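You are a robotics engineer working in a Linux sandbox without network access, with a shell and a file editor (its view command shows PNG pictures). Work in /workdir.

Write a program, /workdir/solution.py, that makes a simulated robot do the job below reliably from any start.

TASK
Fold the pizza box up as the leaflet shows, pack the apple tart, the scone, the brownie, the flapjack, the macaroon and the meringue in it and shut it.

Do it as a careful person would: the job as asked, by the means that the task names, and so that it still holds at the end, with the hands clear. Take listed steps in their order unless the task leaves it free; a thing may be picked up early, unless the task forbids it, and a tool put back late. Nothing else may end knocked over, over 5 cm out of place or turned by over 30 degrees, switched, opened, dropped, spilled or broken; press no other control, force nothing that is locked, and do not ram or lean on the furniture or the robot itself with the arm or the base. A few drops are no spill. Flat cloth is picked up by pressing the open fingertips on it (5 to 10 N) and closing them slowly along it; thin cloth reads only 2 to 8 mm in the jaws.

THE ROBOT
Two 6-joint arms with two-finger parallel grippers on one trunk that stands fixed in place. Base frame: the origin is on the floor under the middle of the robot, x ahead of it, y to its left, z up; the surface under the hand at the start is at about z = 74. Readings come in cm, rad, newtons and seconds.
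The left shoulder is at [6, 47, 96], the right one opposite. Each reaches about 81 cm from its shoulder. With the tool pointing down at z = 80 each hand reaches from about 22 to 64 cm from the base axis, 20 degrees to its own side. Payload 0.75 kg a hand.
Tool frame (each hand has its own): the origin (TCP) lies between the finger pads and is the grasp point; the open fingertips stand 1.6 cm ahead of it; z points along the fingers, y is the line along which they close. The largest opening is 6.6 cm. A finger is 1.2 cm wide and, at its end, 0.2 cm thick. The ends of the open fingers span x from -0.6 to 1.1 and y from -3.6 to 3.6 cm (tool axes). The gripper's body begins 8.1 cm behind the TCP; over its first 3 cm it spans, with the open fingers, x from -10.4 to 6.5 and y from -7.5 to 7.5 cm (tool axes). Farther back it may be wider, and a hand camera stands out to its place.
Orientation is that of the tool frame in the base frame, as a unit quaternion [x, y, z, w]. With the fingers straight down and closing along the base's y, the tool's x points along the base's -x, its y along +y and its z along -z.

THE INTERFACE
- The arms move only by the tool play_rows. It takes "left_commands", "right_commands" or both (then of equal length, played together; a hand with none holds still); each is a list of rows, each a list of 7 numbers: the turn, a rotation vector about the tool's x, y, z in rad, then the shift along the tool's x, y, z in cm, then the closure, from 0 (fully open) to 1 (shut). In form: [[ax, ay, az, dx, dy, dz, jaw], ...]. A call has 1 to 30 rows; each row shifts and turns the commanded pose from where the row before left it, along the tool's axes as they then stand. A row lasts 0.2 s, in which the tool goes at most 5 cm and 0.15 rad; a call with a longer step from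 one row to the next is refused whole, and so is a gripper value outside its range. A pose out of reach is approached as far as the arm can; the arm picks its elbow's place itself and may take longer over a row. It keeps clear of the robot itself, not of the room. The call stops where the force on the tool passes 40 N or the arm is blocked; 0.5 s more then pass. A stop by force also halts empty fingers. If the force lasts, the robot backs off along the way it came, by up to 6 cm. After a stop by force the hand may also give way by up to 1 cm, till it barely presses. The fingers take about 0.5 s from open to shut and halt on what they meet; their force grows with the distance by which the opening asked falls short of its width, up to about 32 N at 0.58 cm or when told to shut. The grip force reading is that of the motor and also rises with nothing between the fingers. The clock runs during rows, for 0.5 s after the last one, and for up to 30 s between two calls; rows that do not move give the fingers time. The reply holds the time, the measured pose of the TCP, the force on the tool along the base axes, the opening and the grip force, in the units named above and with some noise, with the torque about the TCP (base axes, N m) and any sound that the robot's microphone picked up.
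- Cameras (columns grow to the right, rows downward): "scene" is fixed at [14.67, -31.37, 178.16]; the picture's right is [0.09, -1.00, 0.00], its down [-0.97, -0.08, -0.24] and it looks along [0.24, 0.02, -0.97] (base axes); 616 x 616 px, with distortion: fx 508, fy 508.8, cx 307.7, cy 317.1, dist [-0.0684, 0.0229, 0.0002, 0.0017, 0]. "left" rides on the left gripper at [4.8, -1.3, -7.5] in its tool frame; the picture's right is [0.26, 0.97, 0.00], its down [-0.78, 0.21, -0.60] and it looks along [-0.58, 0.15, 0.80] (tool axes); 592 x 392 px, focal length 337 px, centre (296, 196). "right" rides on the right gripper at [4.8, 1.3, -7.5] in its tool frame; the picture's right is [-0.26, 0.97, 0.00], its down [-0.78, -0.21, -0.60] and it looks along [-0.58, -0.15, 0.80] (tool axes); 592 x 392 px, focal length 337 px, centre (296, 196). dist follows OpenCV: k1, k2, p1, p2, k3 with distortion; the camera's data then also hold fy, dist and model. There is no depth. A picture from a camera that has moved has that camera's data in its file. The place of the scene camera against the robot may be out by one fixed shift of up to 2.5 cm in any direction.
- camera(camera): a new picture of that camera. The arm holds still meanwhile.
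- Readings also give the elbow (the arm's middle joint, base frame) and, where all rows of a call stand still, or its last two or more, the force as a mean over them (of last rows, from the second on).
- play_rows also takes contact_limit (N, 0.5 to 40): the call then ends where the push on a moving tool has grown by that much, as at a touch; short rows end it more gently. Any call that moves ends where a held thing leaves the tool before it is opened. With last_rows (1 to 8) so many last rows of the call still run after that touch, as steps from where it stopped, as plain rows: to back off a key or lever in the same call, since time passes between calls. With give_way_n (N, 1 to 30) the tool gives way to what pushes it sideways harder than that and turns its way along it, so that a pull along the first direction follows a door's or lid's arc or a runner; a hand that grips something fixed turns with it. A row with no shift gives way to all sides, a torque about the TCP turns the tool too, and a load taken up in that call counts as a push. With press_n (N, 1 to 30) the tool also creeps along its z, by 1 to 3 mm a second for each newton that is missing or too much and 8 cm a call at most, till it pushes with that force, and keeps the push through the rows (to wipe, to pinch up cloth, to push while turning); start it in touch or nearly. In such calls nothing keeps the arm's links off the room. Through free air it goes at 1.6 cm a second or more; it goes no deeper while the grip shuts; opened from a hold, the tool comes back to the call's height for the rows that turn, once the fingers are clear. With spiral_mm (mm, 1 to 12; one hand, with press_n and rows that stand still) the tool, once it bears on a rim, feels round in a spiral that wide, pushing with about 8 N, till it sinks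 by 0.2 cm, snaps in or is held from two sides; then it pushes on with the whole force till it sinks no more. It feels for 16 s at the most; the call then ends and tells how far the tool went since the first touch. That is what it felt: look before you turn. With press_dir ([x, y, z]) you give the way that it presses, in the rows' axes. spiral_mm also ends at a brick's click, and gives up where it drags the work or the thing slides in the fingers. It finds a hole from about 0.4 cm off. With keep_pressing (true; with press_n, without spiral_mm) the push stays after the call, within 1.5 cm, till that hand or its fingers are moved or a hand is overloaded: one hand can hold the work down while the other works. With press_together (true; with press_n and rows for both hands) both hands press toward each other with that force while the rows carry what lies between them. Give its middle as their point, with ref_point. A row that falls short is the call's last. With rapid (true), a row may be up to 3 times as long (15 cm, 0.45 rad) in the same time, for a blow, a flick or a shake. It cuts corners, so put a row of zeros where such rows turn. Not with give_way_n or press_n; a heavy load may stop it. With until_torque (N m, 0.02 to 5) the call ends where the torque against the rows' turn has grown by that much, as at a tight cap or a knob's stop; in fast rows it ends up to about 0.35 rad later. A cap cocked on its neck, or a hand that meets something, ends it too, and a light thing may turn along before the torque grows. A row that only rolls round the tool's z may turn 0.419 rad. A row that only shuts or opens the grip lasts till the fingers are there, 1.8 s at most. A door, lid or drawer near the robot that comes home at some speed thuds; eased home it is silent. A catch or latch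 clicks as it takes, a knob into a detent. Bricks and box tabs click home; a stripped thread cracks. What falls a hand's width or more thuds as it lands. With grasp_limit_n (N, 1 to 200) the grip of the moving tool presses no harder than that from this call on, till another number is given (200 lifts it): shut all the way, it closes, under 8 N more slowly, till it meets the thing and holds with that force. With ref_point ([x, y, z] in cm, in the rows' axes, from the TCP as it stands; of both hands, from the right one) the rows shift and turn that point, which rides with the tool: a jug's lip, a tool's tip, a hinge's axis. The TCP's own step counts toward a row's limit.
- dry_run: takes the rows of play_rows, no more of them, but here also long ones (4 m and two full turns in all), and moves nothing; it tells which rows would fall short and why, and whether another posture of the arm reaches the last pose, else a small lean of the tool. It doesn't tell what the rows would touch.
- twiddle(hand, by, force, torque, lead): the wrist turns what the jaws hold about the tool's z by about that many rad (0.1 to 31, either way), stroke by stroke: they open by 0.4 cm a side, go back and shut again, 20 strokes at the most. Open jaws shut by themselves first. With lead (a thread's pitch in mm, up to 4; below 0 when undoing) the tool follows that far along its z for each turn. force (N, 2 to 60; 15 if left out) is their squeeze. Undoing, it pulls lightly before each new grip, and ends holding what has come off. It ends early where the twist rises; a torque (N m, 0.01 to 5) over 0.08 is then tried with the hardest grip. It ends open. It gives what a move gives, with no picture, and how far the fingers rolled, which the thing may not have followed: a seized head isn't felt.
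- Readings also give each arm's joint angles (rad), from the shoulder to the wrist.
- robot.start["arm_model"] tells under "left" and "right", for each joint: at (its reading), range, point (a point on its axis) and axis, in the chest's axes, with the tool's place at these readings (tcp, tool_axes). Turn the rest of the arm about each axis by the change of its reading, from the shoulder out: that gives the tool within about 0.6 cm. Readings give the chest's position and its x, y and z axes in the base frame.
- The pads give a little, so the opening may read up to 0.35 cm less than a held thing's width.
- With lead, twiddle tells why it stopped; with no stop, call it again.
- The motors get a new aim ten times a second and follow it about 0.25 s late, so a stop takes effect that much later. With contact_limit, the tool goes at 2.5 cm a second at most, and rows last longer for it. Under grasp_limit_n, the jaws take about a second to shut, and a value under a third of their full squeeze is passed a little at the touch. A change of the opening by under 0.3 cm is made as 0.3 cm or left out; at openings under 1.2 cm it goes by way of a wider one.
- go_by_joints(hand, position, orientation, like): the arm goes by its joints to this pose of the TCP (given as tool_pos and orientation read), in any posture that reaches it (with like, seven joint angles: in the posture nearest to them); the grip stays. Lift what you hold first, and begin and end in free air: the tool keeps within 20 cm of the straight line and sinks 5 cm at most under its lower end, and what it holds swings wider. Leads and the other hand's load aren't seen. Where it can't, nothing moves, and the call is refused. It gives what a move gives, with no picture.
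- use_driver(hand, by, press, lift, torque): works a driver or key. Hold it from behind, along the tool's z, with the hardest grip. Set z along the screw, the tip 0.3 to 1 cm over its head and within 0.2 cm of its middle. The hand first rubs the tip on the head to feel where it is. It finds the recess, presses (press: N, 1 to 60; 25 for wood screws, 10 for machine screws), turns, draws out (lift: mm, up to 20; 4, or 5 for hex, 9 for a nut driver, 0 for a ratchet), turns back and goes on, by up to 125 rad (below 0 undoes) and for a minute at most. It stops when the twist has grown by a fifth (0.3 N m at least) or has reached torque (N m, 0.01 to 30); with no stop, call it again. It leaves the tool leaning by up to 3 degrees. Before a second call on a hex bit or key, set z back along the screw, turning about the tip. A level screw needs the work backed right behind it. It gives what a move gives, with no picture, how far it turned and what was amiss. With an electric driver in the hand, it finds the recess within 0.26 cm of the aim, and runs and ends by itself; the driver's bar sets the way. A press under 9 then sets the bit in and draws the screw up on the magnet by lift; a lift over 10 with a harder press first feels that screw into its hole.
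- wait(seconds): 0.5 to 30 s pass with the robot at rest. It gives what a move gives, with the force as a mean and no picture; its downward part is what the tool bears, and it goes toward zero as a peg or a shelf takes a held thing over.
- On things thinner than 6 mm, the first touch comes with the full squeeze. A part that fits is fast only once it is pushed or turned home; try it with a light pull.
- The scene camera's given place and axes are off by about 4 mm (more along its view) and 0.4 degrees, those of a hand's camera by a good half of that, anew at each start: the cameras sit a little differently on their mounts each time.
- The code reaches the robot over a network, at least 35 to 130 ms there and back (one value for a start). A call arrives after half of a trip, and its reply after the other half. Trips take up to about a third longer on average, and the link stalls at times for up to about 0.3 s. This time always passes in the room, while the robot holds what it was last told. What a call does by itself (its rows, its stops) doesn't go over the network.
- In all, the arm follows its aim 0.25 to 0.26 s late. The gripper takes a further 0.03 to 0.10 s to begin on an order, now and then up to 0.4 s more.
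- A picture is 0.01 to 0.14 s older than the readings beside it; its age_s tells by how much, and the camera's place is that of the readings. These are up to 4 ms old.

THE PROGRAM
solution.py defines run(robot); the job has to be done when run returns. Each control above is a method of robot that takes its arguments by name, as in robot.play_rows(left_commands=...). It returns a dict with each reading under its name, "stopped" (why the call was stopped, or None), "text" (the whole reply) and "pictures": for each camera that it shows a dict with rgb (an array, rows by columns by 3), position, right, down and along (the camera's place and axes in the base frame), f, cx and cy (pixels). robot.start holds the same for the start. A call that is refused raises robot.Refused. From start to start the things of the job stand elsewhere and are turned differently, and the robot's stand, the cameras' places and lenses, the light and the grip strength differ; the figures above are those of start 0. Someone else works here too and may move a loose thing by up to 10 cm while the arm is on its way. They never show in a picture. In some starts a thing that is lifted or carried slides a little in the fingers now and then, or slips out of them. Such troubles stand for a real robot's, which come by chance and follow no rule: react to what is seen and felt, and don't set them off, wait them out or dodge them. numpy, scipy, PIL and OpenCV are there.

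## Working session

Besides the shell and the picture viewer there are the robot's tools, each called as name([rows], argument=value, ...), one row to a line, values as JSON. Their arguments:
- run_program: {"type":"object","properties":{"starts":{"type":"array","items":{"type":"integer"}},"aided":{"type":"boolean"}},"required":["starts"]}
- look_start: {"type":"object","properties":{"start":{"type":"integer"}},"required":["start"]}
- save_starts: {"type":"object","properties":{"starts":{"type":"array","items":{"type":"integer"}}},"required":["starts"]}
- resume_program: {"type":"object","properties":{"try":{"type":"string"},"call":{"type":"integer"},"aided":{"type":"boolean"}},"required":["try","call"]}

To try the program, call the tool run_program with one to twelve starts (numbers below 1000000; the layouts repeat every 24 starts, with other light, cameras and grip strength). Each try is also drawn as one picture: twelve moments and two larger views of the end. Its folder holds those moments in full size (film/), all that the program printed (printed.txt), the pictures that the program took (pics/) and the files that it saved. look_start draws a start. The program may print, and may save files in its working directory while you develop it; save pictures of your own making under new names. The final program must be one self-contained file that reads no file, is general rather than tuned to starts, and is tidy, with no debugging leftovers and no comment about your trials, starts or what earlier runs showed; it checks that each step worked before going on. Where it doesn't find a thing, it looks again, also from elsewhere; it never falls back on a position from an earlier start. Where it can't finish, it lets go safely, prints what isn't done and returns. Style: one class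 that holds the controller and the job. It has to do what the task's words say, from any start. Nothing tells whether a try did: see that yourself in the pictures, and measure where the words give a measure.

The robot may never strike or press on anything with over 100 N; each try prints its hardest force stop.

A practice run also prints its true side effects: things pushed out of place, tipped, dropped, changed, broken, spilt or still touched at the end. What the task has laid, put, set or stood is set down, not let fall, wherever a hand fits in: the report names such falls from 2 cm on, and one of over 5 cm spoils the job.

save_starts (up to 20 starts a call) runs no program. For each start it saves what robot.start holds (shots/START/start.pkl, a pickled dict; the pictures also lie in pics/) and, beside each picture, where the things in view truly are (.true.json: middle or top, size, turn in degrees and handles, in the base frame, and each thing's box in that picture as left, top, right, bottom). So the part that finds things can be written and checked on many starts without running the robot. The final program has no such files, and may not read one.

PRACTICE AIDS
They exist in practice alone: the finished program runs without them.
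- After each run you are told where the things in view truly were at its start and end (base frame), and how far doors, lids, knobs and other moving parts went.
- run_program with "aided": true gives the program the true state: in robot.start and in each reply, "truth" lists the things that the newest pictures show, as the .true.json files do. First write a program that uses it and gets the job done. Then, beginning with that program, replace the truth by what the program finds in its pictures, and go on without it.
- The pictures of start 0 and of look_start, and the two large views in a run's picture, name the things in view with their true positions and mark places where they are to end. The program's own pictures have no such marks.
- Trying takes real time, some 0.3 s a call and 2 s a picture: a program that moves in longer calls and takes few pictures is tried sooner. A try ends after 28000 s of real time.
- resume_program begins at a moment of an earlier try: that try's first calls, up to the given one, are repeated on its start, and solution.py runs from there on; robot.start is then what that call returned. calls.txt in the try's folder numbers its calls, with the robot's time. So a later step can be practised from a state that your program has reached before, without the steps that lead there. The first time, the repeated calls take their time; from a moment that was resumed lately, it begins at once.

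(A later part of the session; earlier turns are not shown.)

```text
truly, parts that move: pizza box right side turns from 90 (shut) to 0 (open) degrees: 0 at the start, 0 to 158.9 on the way, 89.7 at the end; pizza box right front ear turns from 90 (shut) to 0 (open) degrees: -0 at the start, -71.8 to 94.1 on the way, 86.4 at the end; pizza box front wall turns from 90 (shut) to 0 (open) degrees: -0 at the start, -0.1 to 84.4 on the way, 43.3 at the end; pizza box wall top turns from 90 (shut) to 0 (open) degrees: -0 at the start, -0 to 85.9 on the way, 50 at the end; pizza box inner wall turns from 90 (shut) to 0 (open) degrees: 0 at the start, 0 to 88.4 on the way, 44.7 at the end; pizza box right back ear turns from 90 (shut) to 0 (open) degrees: 0 at the start, -71.8 to 0.1 on the way, -34.3 at the end; pizza box back wall turns from 90 (shut) to 0 (open) degrees: -0 at the start, -0.5 to 0.6 on the way, -0 at the end; pizza box left side turns from 90 (shut) to 0 (open) degrees: 0 at the start, 0 to 159.9 on the way, 91.1 at the end
the front wall is not locked

start 55: the program ran to its end; ended at 1224 s after 724 calls; force stops 1, the hardest at 40 N; side effects: none; picture: runs/091_start55/film.png
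truly, at the start (base frame, cm): pizza box middle [36.7, -32.5, 74.1], turned 166.0 degrees; apple tart middle [34.5, 7.5, 74.9], turned -68.0 degrees; pizza box inside top [36.7, -32.7, 74.3], turned 166.0 degrees; scone middle [35.8, -6.1, 75.2], turned -57.0 degrees; brownie middle [43.7, 4.6, 75.0], turned -94.0 degrees; flapjack middle [44.4, -5.8, 74.9], turned -12.0 degrees; macaroon middle [58.6, 3.4, 75.2], turned -65.0 degrees; meringue middle [50.7, 2.9, 75.2], turned -76.0 degrees; pizza box right side middle [24.9, -29.6, 74.1], turned to 0.0 degrees (shut 90.0, open 0.0); pizza box front wall middle [39.7, -20.2, 74.1], turned to -0.0 degrees (shut 90.0, open 0.0); pizza box right front ear middle [27.9, -17.3, 74.1], turned to -0.0 degrees (shut 90.0, open 0.0); pizza box wall top middle [40.4, -17.4, 74.1], turned to -0.0 degrees (shut 90.0, open 0.0); pizza box back wall middle [33.7, -44.8, 74.1], turned to -0.0 degrees (shut 90.0, open 0.0); pizza box right back ear middle [21.9, -41.9, 74.1], turned to 0.0 degrees (shut 90.0, open 0.0); pizza box left side middle [48.5, -35.4, 74.1], turned to 0.0 degrees (shut 90.0, open 0.0); pizza box inner wall middle [41.0, -14.7, 74.1], turned to 0.0 degrees (shut 90.0, open 0.0)
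truly, at the end (base frame, cm): pizza box middle [43.4, -48.1, 74.2], turned 177.0 degrees; apple tart middle [34.5, 7.5, 74.9], turned -68.0 degrees; pizza box inside top [43.4, -48.2, 74.3], turned 177.0 degrees; scone middle [35.8, -6.1, 75.2], turned -57.0 degrees; brownie middle [43.7, 4.6, 75.0], turned -94.0 degrees; flapjack middle [44.4, -5.8, 74.9], turned -12.0 degrees; macaroon middle [58.6, 3.4, 75.2], turned -65.0 degrees; meringue middle [50.7, 2.9, 75.2], turned -76.0 degrees; pizza box right lid wing middle [30.9, -72.6, 74.2], turned to 0.1 degrees (shut 90.0, open 0.0); pizza box right back ear middle [31.4, -59.4, 76.7], turned to -39.2 degrees (shut 90.0, open 0.0); pizza box lid middle [42.0, -72.9, 74.1], turned to 0.0 degrees (shut 90.0, open 0.0); pizza box lid flap middle [41.4, -84.5, 74.2], turned to 0.0 degrees (shut 90.0, open 0.0); pizza box back wall middle [42.7, -60.7, 74.2], turned to -0.0 degrees (shut 90.0, open 0.0); pizza box right side middle [33.8, -47.6, 76.7], turned to 91.9 degrees (shut 90.0, open 0.0); pizza box left lid wing middle [53.2, -73.8, 74.2], turned to 0.1 degrees (shut 90.0, open 0.0); pizza box left back ear middle [53.9, -60.8, 76.7], turned to -34.8 degrees (shut 90.0, open 0.0)
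truly, parts that move: pizza box right side turns from 90 (shut) to 0 (open) degrees: 0 at the start, 0 to 159.9 on the way, 91.9 at the end; pizza box front wall turns from 90 (shut) to 0 (open) degrees: -0 at the start, -1.4 to 82.5 on the way, 42.8 at the end; pizza box right front ear turns from 90 (shut) to 0 (open) degrees: -0 at the start, -75.2 to 155.2 on the way, 88.4 at the end; pizza box wall top turns from 90 (shut) to 0 (open) degrees: -0 at the start, -0 to 99.4 on the way, 55.3 at the end; pizza box back wall turns from 90 (shut) to 0 (open) degrees: -0 at the start, -0.3 to 1.3 on the way, -0 at the end; pizza box right back ear turns from 90 (shut) to 0 (open) degrees: 0 at the start, -75.1 to 0.2 on the way, -39.2 at the end; pizza box left side turns from 90 (shut) to 0 (open) degrees: 0 at the start, 0 to 161.4 on the way, 91.3 at the end; pizza box inner wall turns from 90 (shut) to 0 (open) degrees: 0 at the start, -0.1 to 79.3 on the way, 41.3 at the end
the front wall is not locked

start 56: the program ran to its end; ended at 1160 s after 721 calls; force stops 2, the hardest at 40 N; side effects: none; picture: runs/091_start56/film.png
truly, at the start (base frame, cm): pizza box middle [38.6, -36.5, 74.1], turned 154.0 degrees; apple tart middle [30.4, -1.1, 74.9], turned -69.0 degrees; pizza box inside top [38.6, -36.6, 74.3], turned 154.0 degrees; scone middle [32.3, -11.3, 75.2], turned -53.0 degrees; brownie middle [45.4, 1.5, 75.0], turned -94.0 degrees; flapjack middle [43.5, -6.8, 74.9], turned -7.0 degrees; macaroon middle [57.4, -1.7, 75.2], turned -86.0 degrees; meringue middle [54.0, -10.5, 75.2], turned -99.0 degrees; pizza box left side middle [49.6, -41.8, 74.1], turned to 0.0 degrees (shut 90.0, open 0.0); pizza box back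 wall middle [33.1, -47.9, 74.1], turned to -0.0 degrees (shut 90.0, open 0.0); pizza box front wall middle [44.2, -25.1, 74.1], turned to -0.0 degrees (shut 90.0, open 0.0); pizza box right side middle [27.7, -31.1, 74.1], turned to 0.0 degrees (shut 90.0, open 0.0); pizza box wall top middle [45.4, -22.5, 74.1], turned to -0.0 degrees (shut 90.0, open 0.0); pizza box left back ear middle [44.0, -53.1, 74.1], turned to 0.0 degrees (shut 90.0, open 0.0); pizza box left front ear middle [55.1, -30.3, 74.1], turned to -0.0 degrees (shut 90.0, open 0.0); pizza box right back ear middle [22.2, -42.5, 74.1], turned to 0.0 degrees (shut 90.0, open 0.0)
truly, at the end (base frame, cm): pizza box middle [41.3, -43.4, 74.2], turned -180.0 degrees; apple tart middle [30.4, -1.1, 74.9], turned -69.0 degrees; pizza box inside top [41.3, -43.6, 74.3], turned -180.0 degrees; scone middle [32.3, -11.3, 75.2], turned -53.0 degrees; brownie middle [45.4, 1.5, 75.0], turned -94.0 degrees; flapjack middle [43.5, -6.8, 74.9], turned -7.0 degrees; macaroon middle [57.4, -1.7, 75.2], turned -86.0 degrees; meringue middle [54.0, -10.5, 75.2], turned -99.0 degrees; pizza box right lid wing middle [30.2, -68.6, 74.2], turned to 0.1 degrees (shut 90.0, open 0.0); pizza box right back ear middle [29.8, -55.5, 76.6], turned to -37.9 degrees (shut 90.0, open 0.0); pizza box lid flap middle [41.4, -79.9, 74.2], turned to 0.0 degrees (shut 90.0, open 0.0); pizza box lid middle [41.3, -68.2, 74.1], turned to 0.0 degrees (shut 90.0, open 0.0); pizza box back wall middle [41.3, -56.1, 74.2], turned to -0.1 degrees (shut 90.0, open 0.0); pizza box left lid wing middle [52.5, -68.5, 74.2], turned to 0.1 degrees (shut 90.0, open 0.0); pizza box right side middle [31.5, -43.5, 76.7], turned to 86.9 degrees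 (shut 90.0, open 0.0); pizza box left back ear middle [52.6, -55.4, 76.7], turned to -37.7 degrees (shut 90.0, open 0.0)
truly, parts that move: pizza box left side turns from 90 (shut) to 0 (open) degrees: 0 at the start, 0 to 160.2 on the way, 90.7 at the end; pizza box back wall turns from 90 (shut) to 0 (open) degrees: -0 at the start, -0.3 to 0.4 on the way, -0.1 at the end; pizza box front wall turns from 90 (shut) to 0 (open) degrees: -0 at the start, -0.6 to 82.2 on the way, 41.6 at the end; pizza box right side turns from 90 (shut) to 0 (open) degrees: 0 at the start, 0 to 159 on the way, 86.9 at the end; pizza box wall top turns from 90 (shut) to 0 (open) degrees: -0 at the start, -0 to 101.3 on the way, 56.9 at the end; pizza box left back ear turns from 90 (shut) to 0 (open) degrees: 0 at the start, -75.5 to 0 on the way, -37.7 at the end; pizza box left front ear turns from 90 (shut) to 0 (open) degrees: -0 at the start, -75.6 to 152.8 on the way, 87.4 at the end; pizza box right back ear turns from 90 (shut) to 0 (open) degrees: 0 at the start, -72.3 to 0.1 on the way, -37.9 at the end
the front wall is not locked

start 57: the program ran to its end; ended at 1113 s after 735 calls; force stops 4, the hardest at 50 N; side effects: none; picture: runs/091_start57/film.png
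truly, at the start (base frame, cm): pizza box middle [51.5, -33.4, 74.1], turned 176.0 degrees; apple tart middle [40.4, 6.2, 74.9], turned -104.0 degrees; pizza box inside top [51.5, -33.5, 74.3], turned 176.0 degrees; scone middle [38.5, -1.5, 75.2], turned -29.0 degrees; brownie middle [49.2, 6.7, 75.0], turned -88.0 degrees; flapjack middle [49.5, 0.7, 74.9], turned -17.0 degrees; macaroon middle [58.0, 3.3, 75.2], turned -73.0 degrees; meringue middle [53.5, -8.6, 75.2], turned -98.0 degrees; pizza box right front ear middle [40.3, -19.8, 74.1], turned to -0.0 degrees (shut 90.0, open 0.0); pizza box right side middle [39.4, -32.5, 74.1], turned to 0.0 degrees (shut 90.0, open 0.0); pizza box wall top middle [52.6, -17.9, 74.1], turned to -0.0 degrees (shut 90.0, open 0.0); pizza box front wall middle [52.4, -20.7, 74.1], turned to -0.0 degrees (shut 90.0, open 0.0); pizza box inner wall middle [52.7, -15.1, 74.1], turned to 0.0 degrees (shut 90.0, open 0.0); pizza box right back ear middle [38.6, -45.1, 74.1], turned to 0.0 degrees (shut 90.0, open 0.0)
truly, at the end (base frame, cm): pizza box middle [42.3, -47.9, 74.2], turned 180.0 degrees; apple tart middle [40.4, 6.2, 74.9], turned -104.0 degrees; pizza box inside top [42.3, -48.1, 74.3], turned 180.0 degrees; scone middle [38.5, -1.5, 75.2], turned -29.0 degrees; brownie middle [49.2, 6.7, 75.0], turned -88.0 degrees; flapjack middle [49.5, 0.7, 74.9], turned -17.0 degrees; macaroon middle [58.0, 3.3, 75.2], turned -73.0 degrees; meringue middle [53.5, -8.6, 75.2], turned -98.0 degrees; pizza box right lid wing middle [31.1, -73.1, 74.2], turned to 0.2 degrees (shut 90.0, open 0.0); pizza box right back ear middle [31.2, -60.1, 76.7], turned to -31.7 degrees (shut 90.0, open 0.0); pizza box lid middle [42.3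, -72.7, 74.1], turned to 0.0 degrees (shut 90.0, open 0.0); pizza box lid flap middle [42.3, -84.4, 74.2], turned to 0.2 degrees (shut 90.0, open 0.0); pizza box back wall middle [42.3, -60.6, 74.1], turned to -0.0 degrees (shut 90.0, open 0.0); pizza box right side middle [32.7, -47.9, 76.7], turned to 90.6 degrees (shut 90.0, open 0.0); pizza box left lid wing middle [53.5, -73.1, 74.2], turned to 0.2 degrees (shut 90.0, open 0.0); pizza box left back ear middle [53.4, -60.0, 76.7], turned to -33.7 degrees (shut 90.0, open 0.0)
truly, parts that move: pizza box right front ear turns from 90 (shut) to 0 (open) degrees: -0 at the start, -74.3 to 97.4 on the way, 87.7 at the end; pizza box right side turns from 90 (shut) to 0 (open) degrees: 0 at the start, 0 to 159.6 on the way, 90.6 at the end; pizza box wall top turns from 90 (shut) to 0 (open) degrees: -0 at the start, -0.1 to 83 on the way, 46.6 at the end; pizza box front wall turns from 90 (shut) to 0 (open) degrees: -0 at the start, -4.5 to 91.5 on the way, 50.5 at the end; pizza box inner wall turns from 90 (shut) to 0 (open) degrees: 0 at the start, -0.1 to 117.2 on the way, 67.9 at the end; pizza box right back ear turns from 90 (shut) to 0 (open) degrees: 0 at the start, -74.3 to 0 on the way, -31.7 at the end; pizza box right lid wing turns from 90 (shut) to 0 (open) degrees: 0 at the start, 0 to 0.2 on the way, 0.2 at the end; pizza box lid flap turns from 90 (shut) to 0 (open) degrees: 0 at the start, 0 to 0.2 on the way, 0.2 at the end
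the front wall is not locked

start 58: the program ran to its end; ended at 1954 s after 1183 calls; force stops 2, the hardest at 50 N; side effects: none; picture: runs/091_start58/film.png
truly, at the start (base frame, cm): pizza box middle [42.9, -32.9, 74.1], turned -171.0 degrees; apple tart middle [40.4, 8.7, 74.9], turned -96.0 degrees; pizza box inside top [42.9, -33.1, 74.3], turned -171.0 degrees; scone middle [40.4, -1.0, 75.2], turned -65.0 degrees; brownie middle [50.5, 8.3, 75.0], turned -85.0 degrees; flapjack middle [48.3, -5.8, 74.9], turned -29.0 degrees; macaroon middle [61.3, 4.9, 75.2], turned -75.0 degrees; meringue middle [58.9, -11.4, 75.2], turned -103.0 degrees; pizza box front wall middle [40.9, -20.4, 74.1], turned to -0.0 degrees (shut 90.0, open 0.0); pizza box right side middle [30.9, -34.8, 74.1], turned to 0.0 degrees (shut 90.0, open 0.0); pizza box wall top middle [40.4, -17.6, 74.1], turned to -0.0 degrees (shut 90.0, open 0.0); pizza box left side middle [54.9, -31.0, 74.1], turned to 0.0 degrees (shut 90.0, open 0.0); pizza box right front ear middle [28.9, -22.2, 74.1], turned to -0.0 degrees (shut 90.0, open 0.0); pizza box inner wall middle [40.0, -14.8, 74.1], turned to 0.0 degrees (shut 90.0, open 0.0); pizza box left front ear middle [52.9, -18.4, 74.1], turned to -0.0 degrees (shut 90.0, open 0.0); pizza box back wall middle [44.9, -45.4, 74.1], turned to -0.0 degrees (shut 90.0, open 0.0)
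truly, at the end (base frame, cm): pizza box middle [39.7, -7.3, 74.1], turned -168.0 degrees; apple tart middle [33.8, -5.0, 75.2], turned -160.0 degrees; pizza box inside top [39.8, -7.5, 74.3], turned -168.0 degrees; scone middle [34.9, -12.9, 75.5], turned -99.0 degrees; brownie middle [39.3, -3.8, 75.3], turned -79.0 degrees; flapjack middle [40.4, -11.7, 75.2], turned 12.0 degrees; macaroon middle [44.8, -1.2, 75.5], turned -143.0 degrees; meringue middle [46.3, -10.6, 75.5], turned -122.0 degrees; pizza box wall top middle [37.7, 2.4, 79.1], turned to 92.3 degrees (shut 90.0, open 0.0); pizza box front wall middle [37.7, 2.7, 76.7], turned to 89.4 degrees (shut 90.0, open 0.0); pizza box inner wall middle [37.8, 2.0, 76.7], turned to 86.8 degrees (shut 90.0, open 0.0); pizza box right front ear middle [31.1, 1.0, 76.7], turned to 89.6 degrees (shut 90.0, open 0.0)
truly, parts that move: pizza box front wall turns from 90 (shut) to 0 (open) degrees: -0 at the start, -0.1 to 91.3 on the way, 89.4 at the end; pizza box right side turns from 90 (shut) to 0 (open) degrees: 0 at the start, 0 to 158.9 on the way, 89.7 at the end; pizza box wall top turns from 90 (shut) to 0 (open) degrees: -0 at the start, -0.7 to 92.6 on the way, 92.3 at the end; pizza box left side turns from 90 (shut) to 0 (open) degrees: 0 at the start, 0 to 159.2 on the way, 91 at the end; pizza box right front ear turns from 90 (shut) to 0 (open) degrees: -0 at the start, -64.9 to 154.4 on the way, 89.6 at the end; pizza box inner wall turns from 90 (shut) to 0 (open) degrees: 0 at the start, -0.1 to 113.2 on the way, 86.8 at the end; pizza box left front ear turns from 90 (shut) to 0 (open) degrees: -0 at the start, -73 to 154.2 on the way, 89.6 at the end; pizza box back wall turns from 90 (shut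) to 0 (open) degrees: -0 at the start, -0.6 to 90.5 on the way, 87.6 at the end

start 59: the program ran to its end; ended at 1158 s after 703 calls; force stops 1, the hardest at 50 N; side effects: none; picture: runs/091_start59/film.png
truly, at the start (base frame, cm): pizza box middle [44.4, -28.8, 74.1], turned 179.0 degrees; apple tart middle [33.6, 5.2, 74.9], turned -62.0 degrees; pizza box inside top [44.4, -28.9, 74.3], turned 179.0 degrees; scone middle [35.4, -2.8, 75.2], turned -49.0 degrees; brownie middle [44.5, 4.7, 75.0], turned -73.0 degrees; flapjack middle [44.2, -2.6, 74.9], turned -2.0 degrees; macaroon middle [57.2, 2.7, 75.2], turned -73.0 degrees; meringue middle [51.3, -3.8, 75.2], turned -90.0 degrees; pizza box right front ear middle [32.5, -15.7, 74.1], turned to -0.0 degrees (shut 90.0, open 0.0); pizza box front wall middle [44.7, -16.1, 74.1], turned to -0.0 degrees (shut 90.0, open 0.0); pizza box right side middle [32.2, -28.5, 74.1], turned to 0.0 degrees (shut 90.0, open 0.0); pizza box wall top middle [44.7, -13.2, 74.1], turned to -0.0 degrees (shut 90.0, open 0.0); pizza box inner wall middle [44.8, -10.5, 74.1], turned to 0.0 degrees (shut 90.0, open 0.0); pizza box left front ear middle [56.8, -16.3, 74.1], turned to -0.0 degrees (shut 90.0, open 0.0); pizza box right back ear middle [31.9, -41.1, 74.1], turned to 0.0 degrees (shut 90.0, open 0.0); pizza box left side middle [56.5, -29.0, 74.1], turned to 0.0 degrees (shut 90.0, open 0.0)
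truly, at the end (base frame, cm): pizza box middle [40.6, -52.1, 74.2], turned 179.0 degrees; apple tart middle [33.6, 5.2, 74.9], turned -62.0 degrees; pizza box inside top [40.6, -52.3, 74.3], turned 179.0 degrees; scone middle [35.4, -2.8, 75.2], turned -49.0 degrees; brownie middle [44.5, 4.7, 75.0], turned -73.0 degrees; flapjack middle [44.2, -2.6, 74.9], turned -2.0 degrees; macaroon middle [57.2, 2.7, 75.2], turned -73.0 degrees; meringue middle [51.3, -3.8, 75.2], turned -90.0 degrees; pizza box right lid wing middle [29.1, -77.1, 74.2], turned to 0.1 degrees (shut 90.0, open 0.0); pizza box right back ear middle [29.0, -63.8, 76.7], turned to -41.5 degrees (shut 90.0, open 0.0); pizza box lid middle [40.3, -76.9, 74.1], turned to -0.0 degrees (shut 90.0, open 0.0); pizza box back wall middle [40.4, -64.8, 74.1], turned to -0.0 degrees (shut 90.0, open 0.0); pizza box lid flap middle [40.1, -88.6, 74.2], turned to 0.0 degrees (shut 90.0, open 0.0); pizza box right side middle [31.0, -51.9, 76.7], turned to 91.0 degrees (shut 90.0, open 0.0); pizza box left lid wing middle [51.4, -77.4, 74.2], turned to 0.2 degrees (shut 90.0, open 0.0); pizza box left back ear middle [51.7, -64.3, 76.7], turned to -36.2 degrees (shut 90.0, open 0.0)
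truly, parts that move: pizza box right front ear turns from 90 (shut) to 0 (open) degrees: -0 at the start, -78.2 to 94.1 on the way, 87.8 at the end; pizza box front wall turns from 90 (shut) to 0 (open) degrees: -0 at the start, -1.7 to 90.6 on the way, 45.1 at the end; pizza box right side turns from 90 (shut) to 0 (open) degrees: 0 at the start, 0 to 160.8 on the way, 91 at the end; pizza box wall top turns from 90 (shut) to 0 (open) degrees: -0 at the start, -0 to 56.1 on the way, 29.8 at the end; pizza box inner wall turns from 90 (shut) to 0 (open) degrees: 0 at the start, -0.1 to 113 on the way, 63.6 at the end; pizza box left front ear turns from 90 (shut) to 0 (open) degrees: -0 at the start, -75 to 151.8 on the way, 88.4 at the end; pizza box right back ear turns from 90 (shut) to 0 (open) degrees: 0 at the start, -78.1 to 0 on the way, -41.5 at the end; pizza box left side turns from 90 (shut) to 0 (open) degrees: 0 at the start, 0 to 161.7 on the way, 91.9 at the end
the front wall is not locked
```

```bash
cd /workdir; for d in runs/091_*; do echo "$d: $(grep -c . $d/log.txt) lines; $(grep '== mark' $d/log.txt | tail -1); $(grep -E 'UNFINISHED|CRASH|ALL DONE' $d/log.txt); cheats $(grep -c CHEAT $d/log.txt) stops $(grep -c STOP $d/log.txt) $(tail -1 $d/log.txt)"; done
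```

```text
runs/091_start48: 434 lines; == mark crease_front at call 495, t=813.9; UNFINISHED the front wall is not locked; cheats 16 stops 3 time 1095.5
runs/091_start49: 493 lines; == mark crease_front at call 573, t=923.0; UNFINISHED the box was not found; cheats 12 stops 2 time 1240.1
runs/091_start50: 713 lines; == mark pack at call 1097, t=1759.2; UNFINISHED a place is out of the arm's reach; cheats 10 stops 4 time 1939.2
runs/091_start51: 706 lines; == mark pack at call 1055, t=1768.2; UNFINISHED a place is out of the arm's reach; cheats 13 stops 6 time 1962.2
runs/091_start52: 434 lines; == mark crease_front at call 529, t=832.9; UNFINISHED the front wall is not locked; cheats 7 stops 3 time 1104.2
runs/091_start53: 454 lines; == mark crease_front at call 535, t=819.9; UNFINISHED the front wall is not locked; cheats 6 stops 3 time 1089.2
runs/091_start54: 471 lines; == mark crease_front at call 513, t=828.4; UNFINISHED the front wall is not locked; cheats 13 stops 2 time 1121.6
runs/091_start55: 468 lines; == mark crease_front at call 542, t=868.2; UNFINISHED the front wall is not locked; cheats 19 stops 1 time 1223.6
runs/091_start56: 470 lines; == mark crease_front at call 540, t=851.7; UNFINISHED the front wall is not locked; cheats 15 stops 4 time 1159.6
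runs/091_start57: 469 lines; == mark crease_front at call 558, t=836.4; UNFINISHED the front wall is not locked; cheats 5 stops 5 time 1112.9
runs/091_start58: 707 lines; == mark shut_box at call 1177, t=1945.7; ALL DONE; cheats 6 stops 13 time 1954.4
runs/091_start59: 474 lines; == mark crease_front at call 516, t=790.4; UNFINISHED the front wall is not locked; cheats 20 stops 4 time 1158.2
```

```bash
cd /workdir; for n in 52 50; do echo "=== $n"; awk '/mark crease_front/{f=1} f' runs/091_start$n/log.txt | sed -E 's/ M\[[^]]*\]//; s/ (Lbe|Rbe)=-?[0-9]+//g' | cut -c1-190 | head -48; done
```

```text
=== 52
== mark crease_front at call 529, t=832.9
-- roll_in t=833
533 on: op 4.81/0 F[0 2 2] [0. -1.1 6.2][0.1 -5.4 4. ] box 37.6,-47.4,184.9 Rs=90 Fw=42 Rfe=86 Wt=55 Iw=47 Ls=90 Lfe=86
534 lever (1.3, 6.1, 4.6, 27, 0): op 4.48/0 F[2 3 0] [0.1 0.2 6.1][0.1 -3.8 4. ] box 37.7,-48.2,184.9 Rs=89 Fw=50 Rfe=87 Wt=58 Iw=50 Ls=89 Lfe=86
535 lever (2.6, 5.75, 4.3, 27, 0): op 4.20/0 F[2 4 -2] [0. 0.6 5.7][0.1 -3.1 3.8] box 37.8,-49.3,185.0 Rs=89 Fw=53 Rfe=87 Wt=61 Iw=52 Ls=89 Lfe=87
536 lever (3.8, 5.3, 4.1, 25, 1): op 4.22/1 F[2 3 0] [0. 1.1 5.4][0. -2.7 3.6] box 37.9,-49.9,185.0 Rs=89 Fw=56 Rfe=88 Wt=64 Iw=54 Ls=89 Lfe=89
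537 lever (4.8, 4.7, 3.9, 22, 2): op 3.97/2 F[-2 6 11] [0. 1.2 5.2][0.1 -2.5 3.7] box 38.0,-50.1,184.9 Rs=90 Fw=59 Rfe=92 Wt=60 Iw=59 Ls=90 Lfe=92
538 relieve: op 3.95/2 F[0 -1 -2] [-0. 1.2 5.3][0. -2.5 3.8] box 38.0,-50.1,184.9 Rs=90 Fw=59 Rfe=89 Wt=60 Iw=59 Ls=90 Lfe=89
539 lever (4.8, 4.7, 3.9, 22, 2): op 3.95/1 F[-2 7 23] [-0. 1.2 5.2][0. -2.5 3.7] box 38.1,-50.2,184.9 Rs=90 Fw=59 Rfe=88 Wt=59 Iw=60 Ls=90 Lfe=88
540 relieve: op 3.93/1 F[1 0 -2] [-0. 1.1 5.2][0. -2.5 3.8] box 38.1,-50.2,184.9 Rs=90 Fw=59 Rfe=88 Wt=60 Iw=59 Ls=90 Lfe=88
541 lever (4.8, 4.7, 3.9, 22, 2): op 3.93/1 F[-2 8 22] [-0. 1.1 5.2][0.1 -2.6 3.7] box 38.2,-50.2,184.6 Rs=90 Fw=58 Rfe=88 Wt=60 Iw=60 Ls=90 Lfe=88
542 relieve: op 3.93/1 F[0 1 -2] [-0. 1. 5.4][0.1 -2.7 3.9] box 38.2,-50.3,184.3 Rs=90 Fw=58 Rfe=88 Wt=60 Iw=57 Ls=90 Lfe=88
543 lever (4.8, 4.7, 3.9, 22, 2): op 3.95/1 F[1 6 20] [-0.1 1. 5.2][0. -2.6 3.7] box 38.2,-50.4,184.7 Rs=90 Fw=58 Rfe=88 Wt=61 Iw=58 Ls=90 Lfe=88
544 relieve: op 3.93/1 F[1 2 -2] [0. 1. 5.5][0.1 -2.7 4. ] box 38.2,-50.5,184.4 Rs=90 Fw=58 Rfe=88 Wt=61 Iw=56 Ls=90 Lfe=88
545 lever (5.2, 4.2, 3.8, 19, 2): op 4.01/3 F[-5 7 36] [-0.1 1. 5.1][0. -2.8 3.8] box 38.3,-50.6,184.6 Rs=90 Fw=59 Rfe=89 Wt=57 Iw=64 Ls=90 Lfe=89
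546 relieve: op 3.93/1 F[-1 -1 -2] [-0. 0.9 5.4][0.1 -2.8 4.1] box 38.3,-50.6,184.4 Rs=90 Fw=58 Rfe=88 Wt=59 Iw=57 Ls=90 Lfe=88
547 lever (5.2, 4.2, 3.8, 19, 2): op 3.99/3 F[-4 6 32] [-0. 0.5 5.2][0.1 -3.2 3.9] box 38.4,-51.0,184.3 Rs=90 Fw=52 Rfe=89 Wt=64 Iw=57 Ls=90 Lfe=89
548 relieve: op 3.91/0 F[0 0 -1] [-0.1 0.4 5.6][0.1 -3.3 4.3] box 38.4,-51.1,184.3 Rs=90 Fw=51 Rfe=88 Wt=62 Iw=54 Ls=90 Lfe=88
549 lever (5.2, 4.2, 3.8, 19, 2): op 3.97/2 F[-3 5 31] [-0.1 0.3 5.2][-0. -3.5 3.9] box 38.4,-51.3,184.4 Rs=90 Fw=49 Rfe=89 Wt=65 Iw=56 Ls=90 Lfe=89
550 relieve: op 3.91/0 F[0 -1 -2] [-0.2 0.2 5.5][-0.1 -3.5 4.2] box 38.4,-51.3,184.6 Rs=90 Fw=48 Rfe=88 Wt=63 Iw=54 Ls=90 Lfe=88
551 lever (5.2, 4.2, 3.8, 19, 2): op 3.97/2 F[0 6 28] [-0.4 0.2 5.2][-0.3 -3.6 3.9] box 38.4,-51.4,184.4 Rs=90 Fw=46 Rfe=88 Wt=66 Iw=56 Ls=90 Lfe=88
552 relieve: op 3.91/0 F[1 0 -2] [-0.4 0. 5.4][-0.3 -3.7 4.2] box 38.4,-51.5,184.6 Rs=90 Fw=46 Rfe=87 Wt=63 Iw=55 Ls=90 Lfe=87
553 open: op 6.59/0 F[0 0 0] [-0.5 1. 6. ][-0.4 -5.2 3.9] box 38.4,-51.8,184.3 Rs=90 Fw=48 Rfe=88 Wt=61 Iw=53 Ls=90 Lfe=88
554 off: op 6.59/0 F[0 1 -2] [-0.4 0.9 11.8][-0.3 -5.3 9.7] box 38.4,-51.8,184.4 Rs=90 Fw=43 Rfe=87 Wt=50 Iw=44 Ls=90 Lfe=87
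-- find_box t=866
559 LOOK28 q 0.86 err [ 0.08 -0.23] -0.0 Fw=38/43 Iw=48/44
-- slide_box right side 42 -44 180 t=875
561 astride: op 2.43/0 F[1 0 2] [-1.3 4.3 2.8][1.1 4.3 2.9] box 38.4,-51.8,184.4 Rs=90 Fw=43 Rfe=87 Wt=50 Iw=44 Ls=90
562 gripped: op 0.19/34 F[1 0 2] [-0.2 4.3 2.8][-0. 4.3 2.8] box 38.4,-51.8,184.6 Rs=92 Fw=43 Rfe=88 Wt=50 Iw=44 Ls=90
563 carried: op 0.17/33 F[1 -1 0] [-0.2 4.3 3. ][-0. 4.3 3. ] box 42.3,-43.9,179.8 Rs=92 Fw=43 Rfe=88 Wt=50 Iw=44 Ls=90
567 LOOK29 q 0.87 err [ 0.05 -0.67] 0.1 Rs=92/92
   CHEAT pose
570 LOOK30 q 0.85 err [0.04 0.17] 0.1 Fw=44/42 Iw=40/44
-- roll_in t=899
573 on: op 4.81/0 F[1 0 3] [-0. -1.2 6.6][-0. -5.5 4.4] box 42.3,-43.9,179.8 Rs=92 Fw=42 Rfe=88 Wt=52 Iw=45 Ls=90
574 lever (1.3, 6.1, 4.6, 27, 0): op 4.48/0 F[3 3 -1] [-0.1 0.4 6. ][-0. -3.6 4. ] box 42.3,-44.3,180.1 Rs=92 Fw=51 Rfe=89 Wt=59 Iw=50 Ls=90
575 lever (2.6, 5.75, 4.3, 27, 0): op 4.22/0 F[4 3 0] [-0. 0.6 5.8][0. -3.2 3.8] box 42.3,-45.4,179.8 Rs=92 Fw=52 Rfe=89 Wt=61 Iw=52 Ls=90
576 lever (3.8, 5.3, 4.1, 25, 1): op 4.20/0 F[4 2 -1] [-0.1 0.8 5.4][-0. -3. 3.6] box 42.3,-46.4,180.2 Rs=92 Fw=53 Rfe=89 Wt=64 Iw=54 Ls=90
577 lever (4.8, 4.7, 3.9, 22, 2): op 4.03/4 F[0 5 7] [-0.1 1.1 5.2][-0.1 -2.7 3.7] box 42.3,-46.8,180.5 Rs=92 Fw=57 Rfe=89 Wt=61 Iw=59 Ls=90
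578 lever (5.2, 4.2, 3.8, 19, 2): op 3.95/8 F[-3 4 13] [-0.1 1.1 5.2][-0.1 -2.6 3.9] box 42.3,-46.8,180.5 Rs=92 Fw=59 Rfe=89 Wt=53 Iw=67 Ls=90
579 relieve: op 3.76/1 F[0 -1 -2] [-0.1 0.9 5.5][-0.1 -2.6 4.2] box 42.3,-46.9,180.7 z74.3 t1 Rs=92 Fw=59 Rfe=89 Wt=57 Iw=61 Ls=90
580 lever (5.2, 4.2, 3.8, 19, 2): op 3.78/2 F[-5 5 25] [-0.1 0.4 5.2][-0.1 -3.2 3.9] box 42.3,-47.5,180.4 Rs=92 Fw=52 Rfe=89 Wt=64 Iw=56 Ls=90
581 relieve: op 3.72/0 F[0 0 -1] [-0.1 0. 5.6][0. -3.5 4.4] box 42.3,-47.5,180.7 Rs=92 Fw=50 Rfe=89 Wt=60 Iw=52 Ls=90
582 lever (5.2, 4.2, 3.8, 19, 2): op 3.78/2 F[-6 4 24] [-0.1 0.1 5.1][-0.1 -3.5 3.9] box 42.3,-47.6,180.5 Rs=92 Fw=48 Rfe=88 Wt=66 Iw=56 Ls=90
583 relieve: op 3.72/0 F[0 0 -2] [-0.1 -0.2 5.5][0. -3.7 4.3] box 42.3,-47.8,180.7 Rs=92 Fw=48 Rfe=88 Wt=62 Iw=54 Ls=90
584 lever (5.2, 4.2, 3.8, 19, 2): op 3.78/1 F[-4 3 22] [-0.1 -0.1 5.1][-0.1 -3.6 3.9] box 42.4,-47.9,180.4 Rs=92 Fw=46 Rfe=88 Wt=66 Iw=56 Ls=91
585 relieve: op 3.72/0 F[-2 0 -1] [-0.1 -0.2 5.4][-0.1 -3.7 4.1] box 42.4,-48.0,180.7 Rs=92 Fw=45 Rfe=88 Wt=63 Iw=55 Ls=91
586 open: op 6.59/0 F[2 1 0] [-0.1 0.6 5.9][0. -5.6 3.6] box 42.4,-48.3,180.5 Rs=92 Fw=47 Rfe=88 Wt=61 Iw=53 Ls=90
=== 50
== mark crease_front at call 522, t=814.5
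-- slide_box right side 42 -44 180 t=814
524 astride: op 2.41/0 F[1 0 1] [-1.2 4.3 2.7][1.2 4.2 2.8] box 39.3,-50.4,185.6 Rs=89 Ls=87 Fw=49 Wt=44 Rfe=86 Iw=31
525 gripped: op 0.18/32 F[1 0 2] [-0. 4.3 2.7][0.2 4.3 2.7] box 39.4,-50.4,185.6 Rs=92 Ls=87 Fw=49 Wt=44 Rfe=88 Iw=31
526 carried: op 0.18/33 F[4 -2 2] [-0.1 4.3 2.7][0.1 4.3 2.7] box 42.2,-43.9,180.2 Rs=92 Ls=87 Fw=48 Wt=44 Rfe=88 Iw=31
530 LOOK28 q 0.87 err [-0.05 -0.43] -0.6 Rs=90/92
533 LOOK29 q 0.83 err [-0.03  0.28] -0.4 Fw=53/48 Iw=17/31
   CHEAT inner wall 17 -> 27
-- roll_in t=836
536 on: op 4.80/0 F[1 0 2] [0. -0.6 7. ][0. -4.9 4.8] box 42.2,-43.9,180.1 Rs=92 Ls=87 Fw=48 Wt=54 Rfe=88 Lfe=85 Iw=37
537 lever (1.3, 6.1, 4.6, 27, 0): op 4.50/0 F[3 2 0] [-0. 0.9 6. ][0. -3.1 4. ] box 42.3,-44.0,180.1 Rs=92 Ls=87 Fw=55 Wt=65 Rfe=89 Lfe=86 Iw=43
538 lever (2.6, 5.75, 4.3, 27, 0): op 4.21/0 F[4 3 -1] [-0. 1.6 5.6][-0. -2.1 3.7] box 42.2,-44.4,180.2 Rs=92 Ls=87 Fw=63 Wt=67 Rfe=89 Lfe=87 Iw=44
539 lever (3.8, 5.3, 4.1, 25, 1): op 4.24/1 F[4 2 0] [0. 2.4 5.2][0. -1.5 3.4] box 42.3,-44.9,180.4 Rs=92 Ls=89 Fw=69 Wt=68 Rfe=89 Lfe=93 Iw=46
540 lever (4.8, 4.7, 3.9, 22, 2): op 3.96/1 F[2 4 2] [-0. 2.6 4.7][-0. -1.1 3.2] box 42.4,-45.5,180.7 Rs=92 Ls=92 Fw=75 Wt=69 Rfe=89 Lfe=97 Iw=48
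541 lever (5.2, 4.2, 3.8, 19, 2): op 3.93/1 F[1 4 7] [-0. 2.7 4.6][-0.1 -1. 3.3] box 42.4,-45.5,180.7 Rs=92 Ls=92 Fw=76 Wt=68 Rfe=89 Lfe=98 Iw=51
542 lever (5.5, 3.7, 3.6, 16, 2): op 3.76/4 F[-1 4 12] [-0. 2.7 4.4][-0.1 -0.9 3.3] box 42.4,-45.5,180.7 Rs=92 Ls=92 Fw=78 Wt=59 Rfe=89 Lfe=98 Iw=63
543 relieve: op 3.78/5 F[0 0 -3] [-0. 2.8 4.7][-0. -0.9 3.7] box 42.6,-45.5,180.2 z74.3 t1 Rs=92 Ls=92 Fw=78 Wt=61 Rfe=89 Lfe=98 Iw=59
544 lever (5.5, 3.7, 3.6, 16, 2): op 3.74/4 F[-1 3 18] [-0. 2.7 4.3][-0. -0.9 3.3] box 42.6,-45.7,180.4 Rs=92 Ls=92 Fw=78 Wt=60 Rfe=89 Lfe=98 Iw=61
545 relieve: op 3.76/4 F[0 0 -1] [-0.1 2.8 4.7][-0. -0.8 3.7] box 42.8,-45.5,180.1 z74.3 t1 Rs=92 Ls=92 Fw=79 Wt=63 Rfe=89 Lfe=98 Iw=58
546 lever (5.5, 3.7, 3.6, 16, 2): op 3.70/2 F[1 3 17] [-0. 2.7 4.3][-0. -0.8 3.3] box 42.7,-45.7,180.5 Rs=92 Ls=92 Fw=79 Wt=61 Rfe=89 Lfe=98 Iw=61
547 relieve: op 3.75/5 F[1 0 -1] [-0.1 2.4 4.7][-0. -1.2 3.7] box 42.9,-46.0,179.9 Rs=92 Ls=91 Fw=74 Wt=64 Rfe=89 Lfe=89 Iw=56
548 lever (5.5, 3.7, 3.6, 16, 2): op 3.65/1 F[4 4 18] [-0.1 2.4 4.4][-0.1 -1.1 3.4] box 42.9,-46.0,180.1 Rs=92 Ls=91 Fw=76 Wt=54 Rfe=89 Lfe=90 Iw=70
549 relieve: op 3.71/2 F[0 -1 -2] [-0.1 2.5 4.7][-0. -1.1 3.7] box 42.9,-45.9,179.9 Rs=92 Ls=91 Fw=76 Wt=62 Rfe=89 Lfe=90 Iw=59
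550 lever (5.7, 2.9, 3.3, 12, 2): op 3.26/1 F[2 2 4] [0.3 2.8 2.9][0.2 -0.4 2.2] box 42.7,-46.3,180.5 Rs=92 Ls=91 Fw=86 Wt=72 Rfe=90 Lfe=90 Iw=68
551 lever (5.6, 2.1, 2.9, 6, 2): op 2.86/2 F[3 2 2] [0.2 2.6 2.2][0.2 -0.3 1.9] box 42.6,-46.4,180.8 Rs=92 Ls=91 Fw=87 Wt=80 Rfe=90 Lfe=90 Iw=70
552 lever (4.9, 2.0, 2.2, -2, 0): op 2.15/2 F[3 1 -3] [0.2 1.9 1.8][0.2 -0.3 1.9] box 42.6,-46.7,180.8 Rs=92 Ls=91 Fw=89 Wt=87 Rfe=90 Lfe=90 Iw=74
553 lever (4.3, 2.0, 1.8, -8, 0): op 2.01/12 F[3 1 0] [0.3 1.7 1.9][0.3 -0.3 2.2] box 42.7,-46.6,180.2 Rs=92 Ls=91 Fw=90 Wt=83 Rfe=90 Lfe=90 Iw=80
554 pinch: op 1.12/20 F[3 0 0] [0.2 0.9 2. ][0.2 -0.2 2.2] box 42.6,-46.8,180.5 Rs=92 Ls=91 Fw=90 Wt=68 Rfe=90 Lfe=90 Iw=110
555 rocked: op 0.82/23 F[-1 -1 -1] [0.2 0.7 2.3][0.2 -0.1 2.3] box 42.6,-46.9,180.2 z74.4 t0 Rs=92 Ls=91 Fw=90 Wt=68 Rfe=90 Lfe=90 Iw=112
556 slide 17: op 0.82/23 F[6 1 16] [0.2 0.7 2. ][0.2 -0.2 2. ] box 42.3,-47.0,180.5 Rs=92 Ls=91 Fw=90 Wt=68 Rfe=90 Lfe=90 Iw=112
557 slide 13: op 0.82/24 F[2 1 24] [0.2 0.7 2. ][0.2 -0.1 2. ] box 42.3,-47.0,180.5 Rs=92 Ls=91 Fw=90 Wt=71 Rfe=90 Lfe=90 Iw=110
558 slide 10: op 0.84/24 F[3 1 27] [0.2 0.7 1.9][0.2 -0.1 1.9] box 42.3,-47.0,180.5 Rs=92 Ls=91 Fw=90 Wt=74 Rfe=90 Lfe=90 Iw=106
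559 slide 8: op 0.84/24 F[2 0 28] [0.2 0.7 1.9][0.2 -0.1 1.9] box 42.3,-47.0,180.5 Rs=92 Ls=91 Fw=90 Wt=77 Rfe=90 Lfe=90 Iw=104
560 slide 6: op 0.85/24 F[1 0 29] [0.2 0.7 1.9][0.2 -0.2 1.9] box 42.3,-47.0,180.5 Rs=92 Ls=91 Fw=90 Wt=80 Rfe=90 Lfe=90 Iw=101
  [561] !! heard: click, click
561 open: op 6.60/0 F[0 0 -2] [0.9 3.7 0.5][0.8 -2.9 0.5] box 42.3,-47.0,180.5 Rs=92 Ls=91 Fw=90 Wt=79 Rfe=90 Lfe=90 Iw=100
562 off: op 6.60/0 F[1 0 -3] [0.4 3.6 6.7][0.3 -3. 6.6] box 42.3,-47.0,180.5 Rs=92 Ls=91 Fw=90 Wt=79 Rfe=90 Lfe=90 Iw=100
-- find_box t=878
567 LOOK30 q 0.90 err [ 0.01 -0.03] -0.4 Fw=88/90 Iw=98/100
   CHEAT inner wall 98 -> 89
-- seat_front t=886
573 press 10: op 6.57/0 F[-1 0 11] [-3.2 0.3 5.3][3.3 0.3 5.4] box 42.3,-47.0,180.5 Rs=92 Ls=91 Fw=90 Wt=79 Iw=100
574 press 18: op 6.59/0 F[0 0 14] [-3.2 0.3 5.3][3.4 0.3 5.3] box 42.3,-47.0,180.5 Rs=92 Ls=91 Fw=90 Wt=80 Iw=99
575 press 26: op 6.59/0 F[5 1 19] [-3.2 0.4 5.2][3.4 0.4 5.2] box 42.3,-47.0,180.5 Rs=92 Ls=91 Fw=90 Wt=89 Iw=91
576 press 31: op 6.59/0 F[4 0 27] [-3.2 0.4 5.2][3.4 0.4 5.2] box 42.3,-47.0,180.5 Rs=92 Ls=91 Fw=90 Wt=90 Iw=89
577 press 31: op 6.59/0 F[1 0 30] [-3.2 0.5 5.2][3.4 0.4 5.2] box 42.3,-47.0,180.5 Rs=92 Ls=91 Fw=90 Wt=90 Iw=89
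579 off: op 6.60/0 F[0 0 -1] [-3.2 0.5 8.9][3.4 0.4 9. ] box 42.4,-47.0,180.5 Rs=92 Ls=91 Fw=89 Wt=90 Iw=89
582 LOOK31 q 0.90 err [ 0.05 -0.1 ] -0.5 Fw=88/89 Iw=98/89
```

```bash
cd /workdir; for n in 48 49 50 51 52 53 54 55 56 57 58 59; do echo "=== $n"; awk '/mark fold_ears_front/{f=1} /mark lock_front/{f=0} f' runs/091_start$n/log.txt | python3 -c "
import sys,re
out=[];last='';mx={}
def ang(l): return {k:int(v) for k,v in re.findall(r'\b(Fw|Wt|Iw)=(-?\d+)(?= |$)',l)}
cur=None;n=0
for l in sys.stdin:
    l=l.rstrip()
    if l.startswith('--'):
        if 'find_box' in l or 'slide_box' in l: cur=None; continue
        cur=re.sub(r' t=.*','',l[3:]).replace('inner wall','Iw').replace('front wall','Fw').replace('wall top','Wt').replace('crease_wall_top','cwt').replace('fold_over','fo'); mx={}; 
        if 'roll_in' in cur: n+=1
        if n>1: break
    elif cur and ' op ' in l:
        a=ang(l)
        for k,v in a.items(): mx[k]=max(mx.get(k,0),v)
        if re.match(r'\d+ off',l): out.append(f\"{cur}: \"+' '.join(f'{k}{mx[k]}>{a.get(k,0)}' for k in ('Fw','Wt','Iw') if k in mx)); cur=None
print(' | '.join(out))
"; done
```

```text
=== 48
prise Iw 0.0: Wt15>0 Iw41>16 | prise Iw 18.5: Wt11>0 Iw65>31 | prise Iw 34.7: Wt12>0 Iw83>41 | cwt 18: Wt73>36 Iw76>41 | fo Wt 78.0 152: Wt74>40 Iw79>44 | fo Wt 84.7 158: Wt84>46 Iw81>46 | prise Fw 0.0: Fw48>21 Wt86>50 Iw46>46 | prise Fw 27.7: Fw79>40 Wt56>50 Iw46>45 | roll_in: Fw59>40 Wt66>50 Iw62>46
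=== 49
prise Iw 0.0: Wt17>3 Iw36>14 | prise Iw 16.3: Wt16>3 Iw55>25 | prise Iw 27.2: Wt17>6 Iw79>39 | cwt 18: Wt50>24 Iw70>39 | fo Wt 65.6 152: Wt55>28 Iw98>54 | fo Wt 83.8 158: Wt54>28 Iw102>58 | prise Fw 0.0: Fw48>20 Wt53>29 Iw61>58 | prise Fw 23.0: Fw72>37 Wt34>29 Iw58>58 | roll_in: Fw44>37 Wt42>28 Iw86>59
=== 50
prise Iw 0.0: Wt17>3 Iw42>17 | prise Iw 21.3: Wt16>5 Iw71>35 | cwt 18: Wt74>37 Iw68>36 | fo Wt 74.1 152: Wt88>49 Iw68>37 | prise Fw 0.0: Wt35>35 Iw30>30 | fo Wt 66.5 164: Wt96>51 Iw65>37 | prise Fw 0: Fw17>3 Wt87>52 Iw39>37 | prise Fw 2.6: Fw58>20 Wt86>52 Iw37>37 | prise Fw 21.4: Fw91>49 Wt53>44 Iw37>31 | roll_in: Fw90>90 Wt87>79 Iw112>100 | seat_front: Fw90>89 Wt90>90 Iw100>89
=== 51
prise Iw 0.0: Wt15>0 Iw44>19 | prise Iw 17.5: Wt10>0 Iw61>29 | prise Iw 34.8: Wt5>0 Iw78>41 | cwt 18: Wt74>37 Iw76>42 | fo Wt 80.1 152: Wt83>44 Iw78>44 | prise Fw 0.0: Fw48>20 Wt86>48 Iw44>44 | prise Fw 24.7: Fw78>41 Wt58>48 Iw44>44 | roll_in: Fw50>41 Wt66>48 Iw57>44
=== 52
prise Iw 0.0: Wt16>3 Iw41>16 | prise Iw 19.0: Wt14>3 Iw61>29 | prise Iw 29.0: Wt16>5 Iw81>40 | cwt 18: Wt72>36 Iw72>40 | fo Wt 76.8 152: Wt78>42 Iw79>44 | fo Wt 84.8 158: Wt83>46 Iw77>44 | prise Fw 0.0: Wt48>46 Iw44>44 | prise Fw 0: Fw49>22 Wt85>50 Iw44>43 | prise Fw 20.3: Fw83>43 Wt52>50 Iw43>43 | roll_in: Fw59>43 Wt66>50 Iw64>44
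=== 53
prise Iw 0.0: Wt17>3 Iw41>17 | prise Iw 20.1: Wt14>2 Iw62>29 | prise Iw 31.4: Wt17>6 Iw86>43 | cwt 18: Wt48>22 Iw74>43 | fo Wt 64.9 152: Wt50>26 Iw112>63 | prise Fw 0.0: Fw44>18 Wt49>26 Iw66>63 | prise Fw 14.6: Fw67>32 Wt33>26 Iw63>63 | prise Fw 33.2: Fw92>52 Wt41>26 Iw63>50 | roll_in: Fw91>52 Wt60>33 Iw124>71
=== 54
prise Iw 0.0: Wt10>0 Iw42>17 | prise Iw 17.0: Wt11>0 Iw70>33 | prise Iw 32.8: Wt8>0 Iw88>44 | cwt 18: Wt36>16 Iw78>44 | cwt 19: Wt83>42 Iw64>42 | fo Wt 82.2 158: Wt85>47 Iw81>44 | prise Fw 0.0: Fw52>22 Wt86>50 Iw44>44 | prise Fw 22.1: Fw84>42 Wt55>50 Iw44>43 | roll_in: Fw67>43 Wt60>50 Iw62>45
=== 55
prise Iw 0.0: Wt17>3 Iw40>16 | prise Iw 18.5: Wt15>3 Iw59>27 | prise Iw 29.7: Wt17>6 Iw79>39 | cwt 18: Wt78>39 Iw71>39 | fo Wt 77.4 152: Wt85>46 Iw75>41 | prise Fw 0.0: Wt27>27 Iw34>34 | cwt 21: Wt86>41 Iw44>38 | fo Wt 79.6 170: Wt99>55 Iw75>41 | prise Fw 0.1: Fw48>21 Wt89>55 Iw41>40 | prise Fw 24.5: Fw82>43 Wt59>55 Iw40>40 | roll_in: Fw61>43 Wt73>55 Iw60>41
=== 56
prise Iw 0.0: Wt16>3 Iw39>15 | prise Iw 20.5: Wt15>4 Iw65>32 | cwt 18: Wt67>32 Iw69>37 | fo Wt 70.1 152: Wt85>45 Iw70>39 | prise Fw 0.0: Wt35>35 Iw34>34 | fo Wt 68.1 164: Wt101>56 Iw67>39 | prise Fw 0.3: Fw57>22 Wt88>57 Iw39>39 | prise Fw 26.4: Fw82>42 Wt58>57 Iw39>39 | roll_in: Fw48>42 Wt76>57 Iw48>39
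=== 57
prise Iw 0.0: Wt15>0 Iw41>17 | prise Iw 18.5: Wt11>0 Iw62>29 | prise Iw 31.6: Wt13>0 Iw81>40 | cwt 18: Wt62>30 Iw75>40 | fo Wt 70.6 152: Wt72>39 Iw87>49 | prise Fw 0.0: Wt19>19 Iw34>34 | cwt 21: Wt54>28 Iw51>44 | fo Wt 75.2 170: Wt74>40 Iw98>55 | prise Fw 0: Fw41>15 Wt83>46 Iw55>55 | prise Fw 15.6: Fw65>30 Wt62>46 Iw55>47 | prise Fw 28.4: Fw92>49 Wt47>44 Iw47>44 | roll_in: Fw90>52 Wt72>46 Iw117>68
=== 58
prise Iw 0.0: Wt15>0 Iw45>19 | prise Iw 19.7: Wt10>0 Iw65>32 | prise Iw 33.8: Wt12>0 Iw82>40 | cwt 18: Wt79>39 Iw76>41 | fo Wt 80.2 152: Wt84>46 Iw76>42 | prise Fw 0.0: Fw53>24 Wt86>50 Iw42>42 | prise Fw 24.5: Fw91>49 Wt52>44 Iw42>34 | roll_in: Fw90>90 Wt79>78 Iw113>101 | seat_front: Fw90>89 Wt92>92 Iw98>87
=== 59
prise Iw 0.0: Wt18>4 Iw37>14 | prise Iw 18.2: Wt17>4 Iw57>26 | prise Iw 29.2: Wt18>6 Iw78>39 | cwt 18: Wt53>24 Iw70>39 | fo Wt 65.8 152: Wt56>30 Iw102>57 | prise Fw 0.0: Fw49>21 Wt55>30 Iw62>57 | prise Fw 22.2: Fw91>45 Wt34>26 Iw57>46 | roll_in: Fw67>45 Wt42>30 Iw81>57
```

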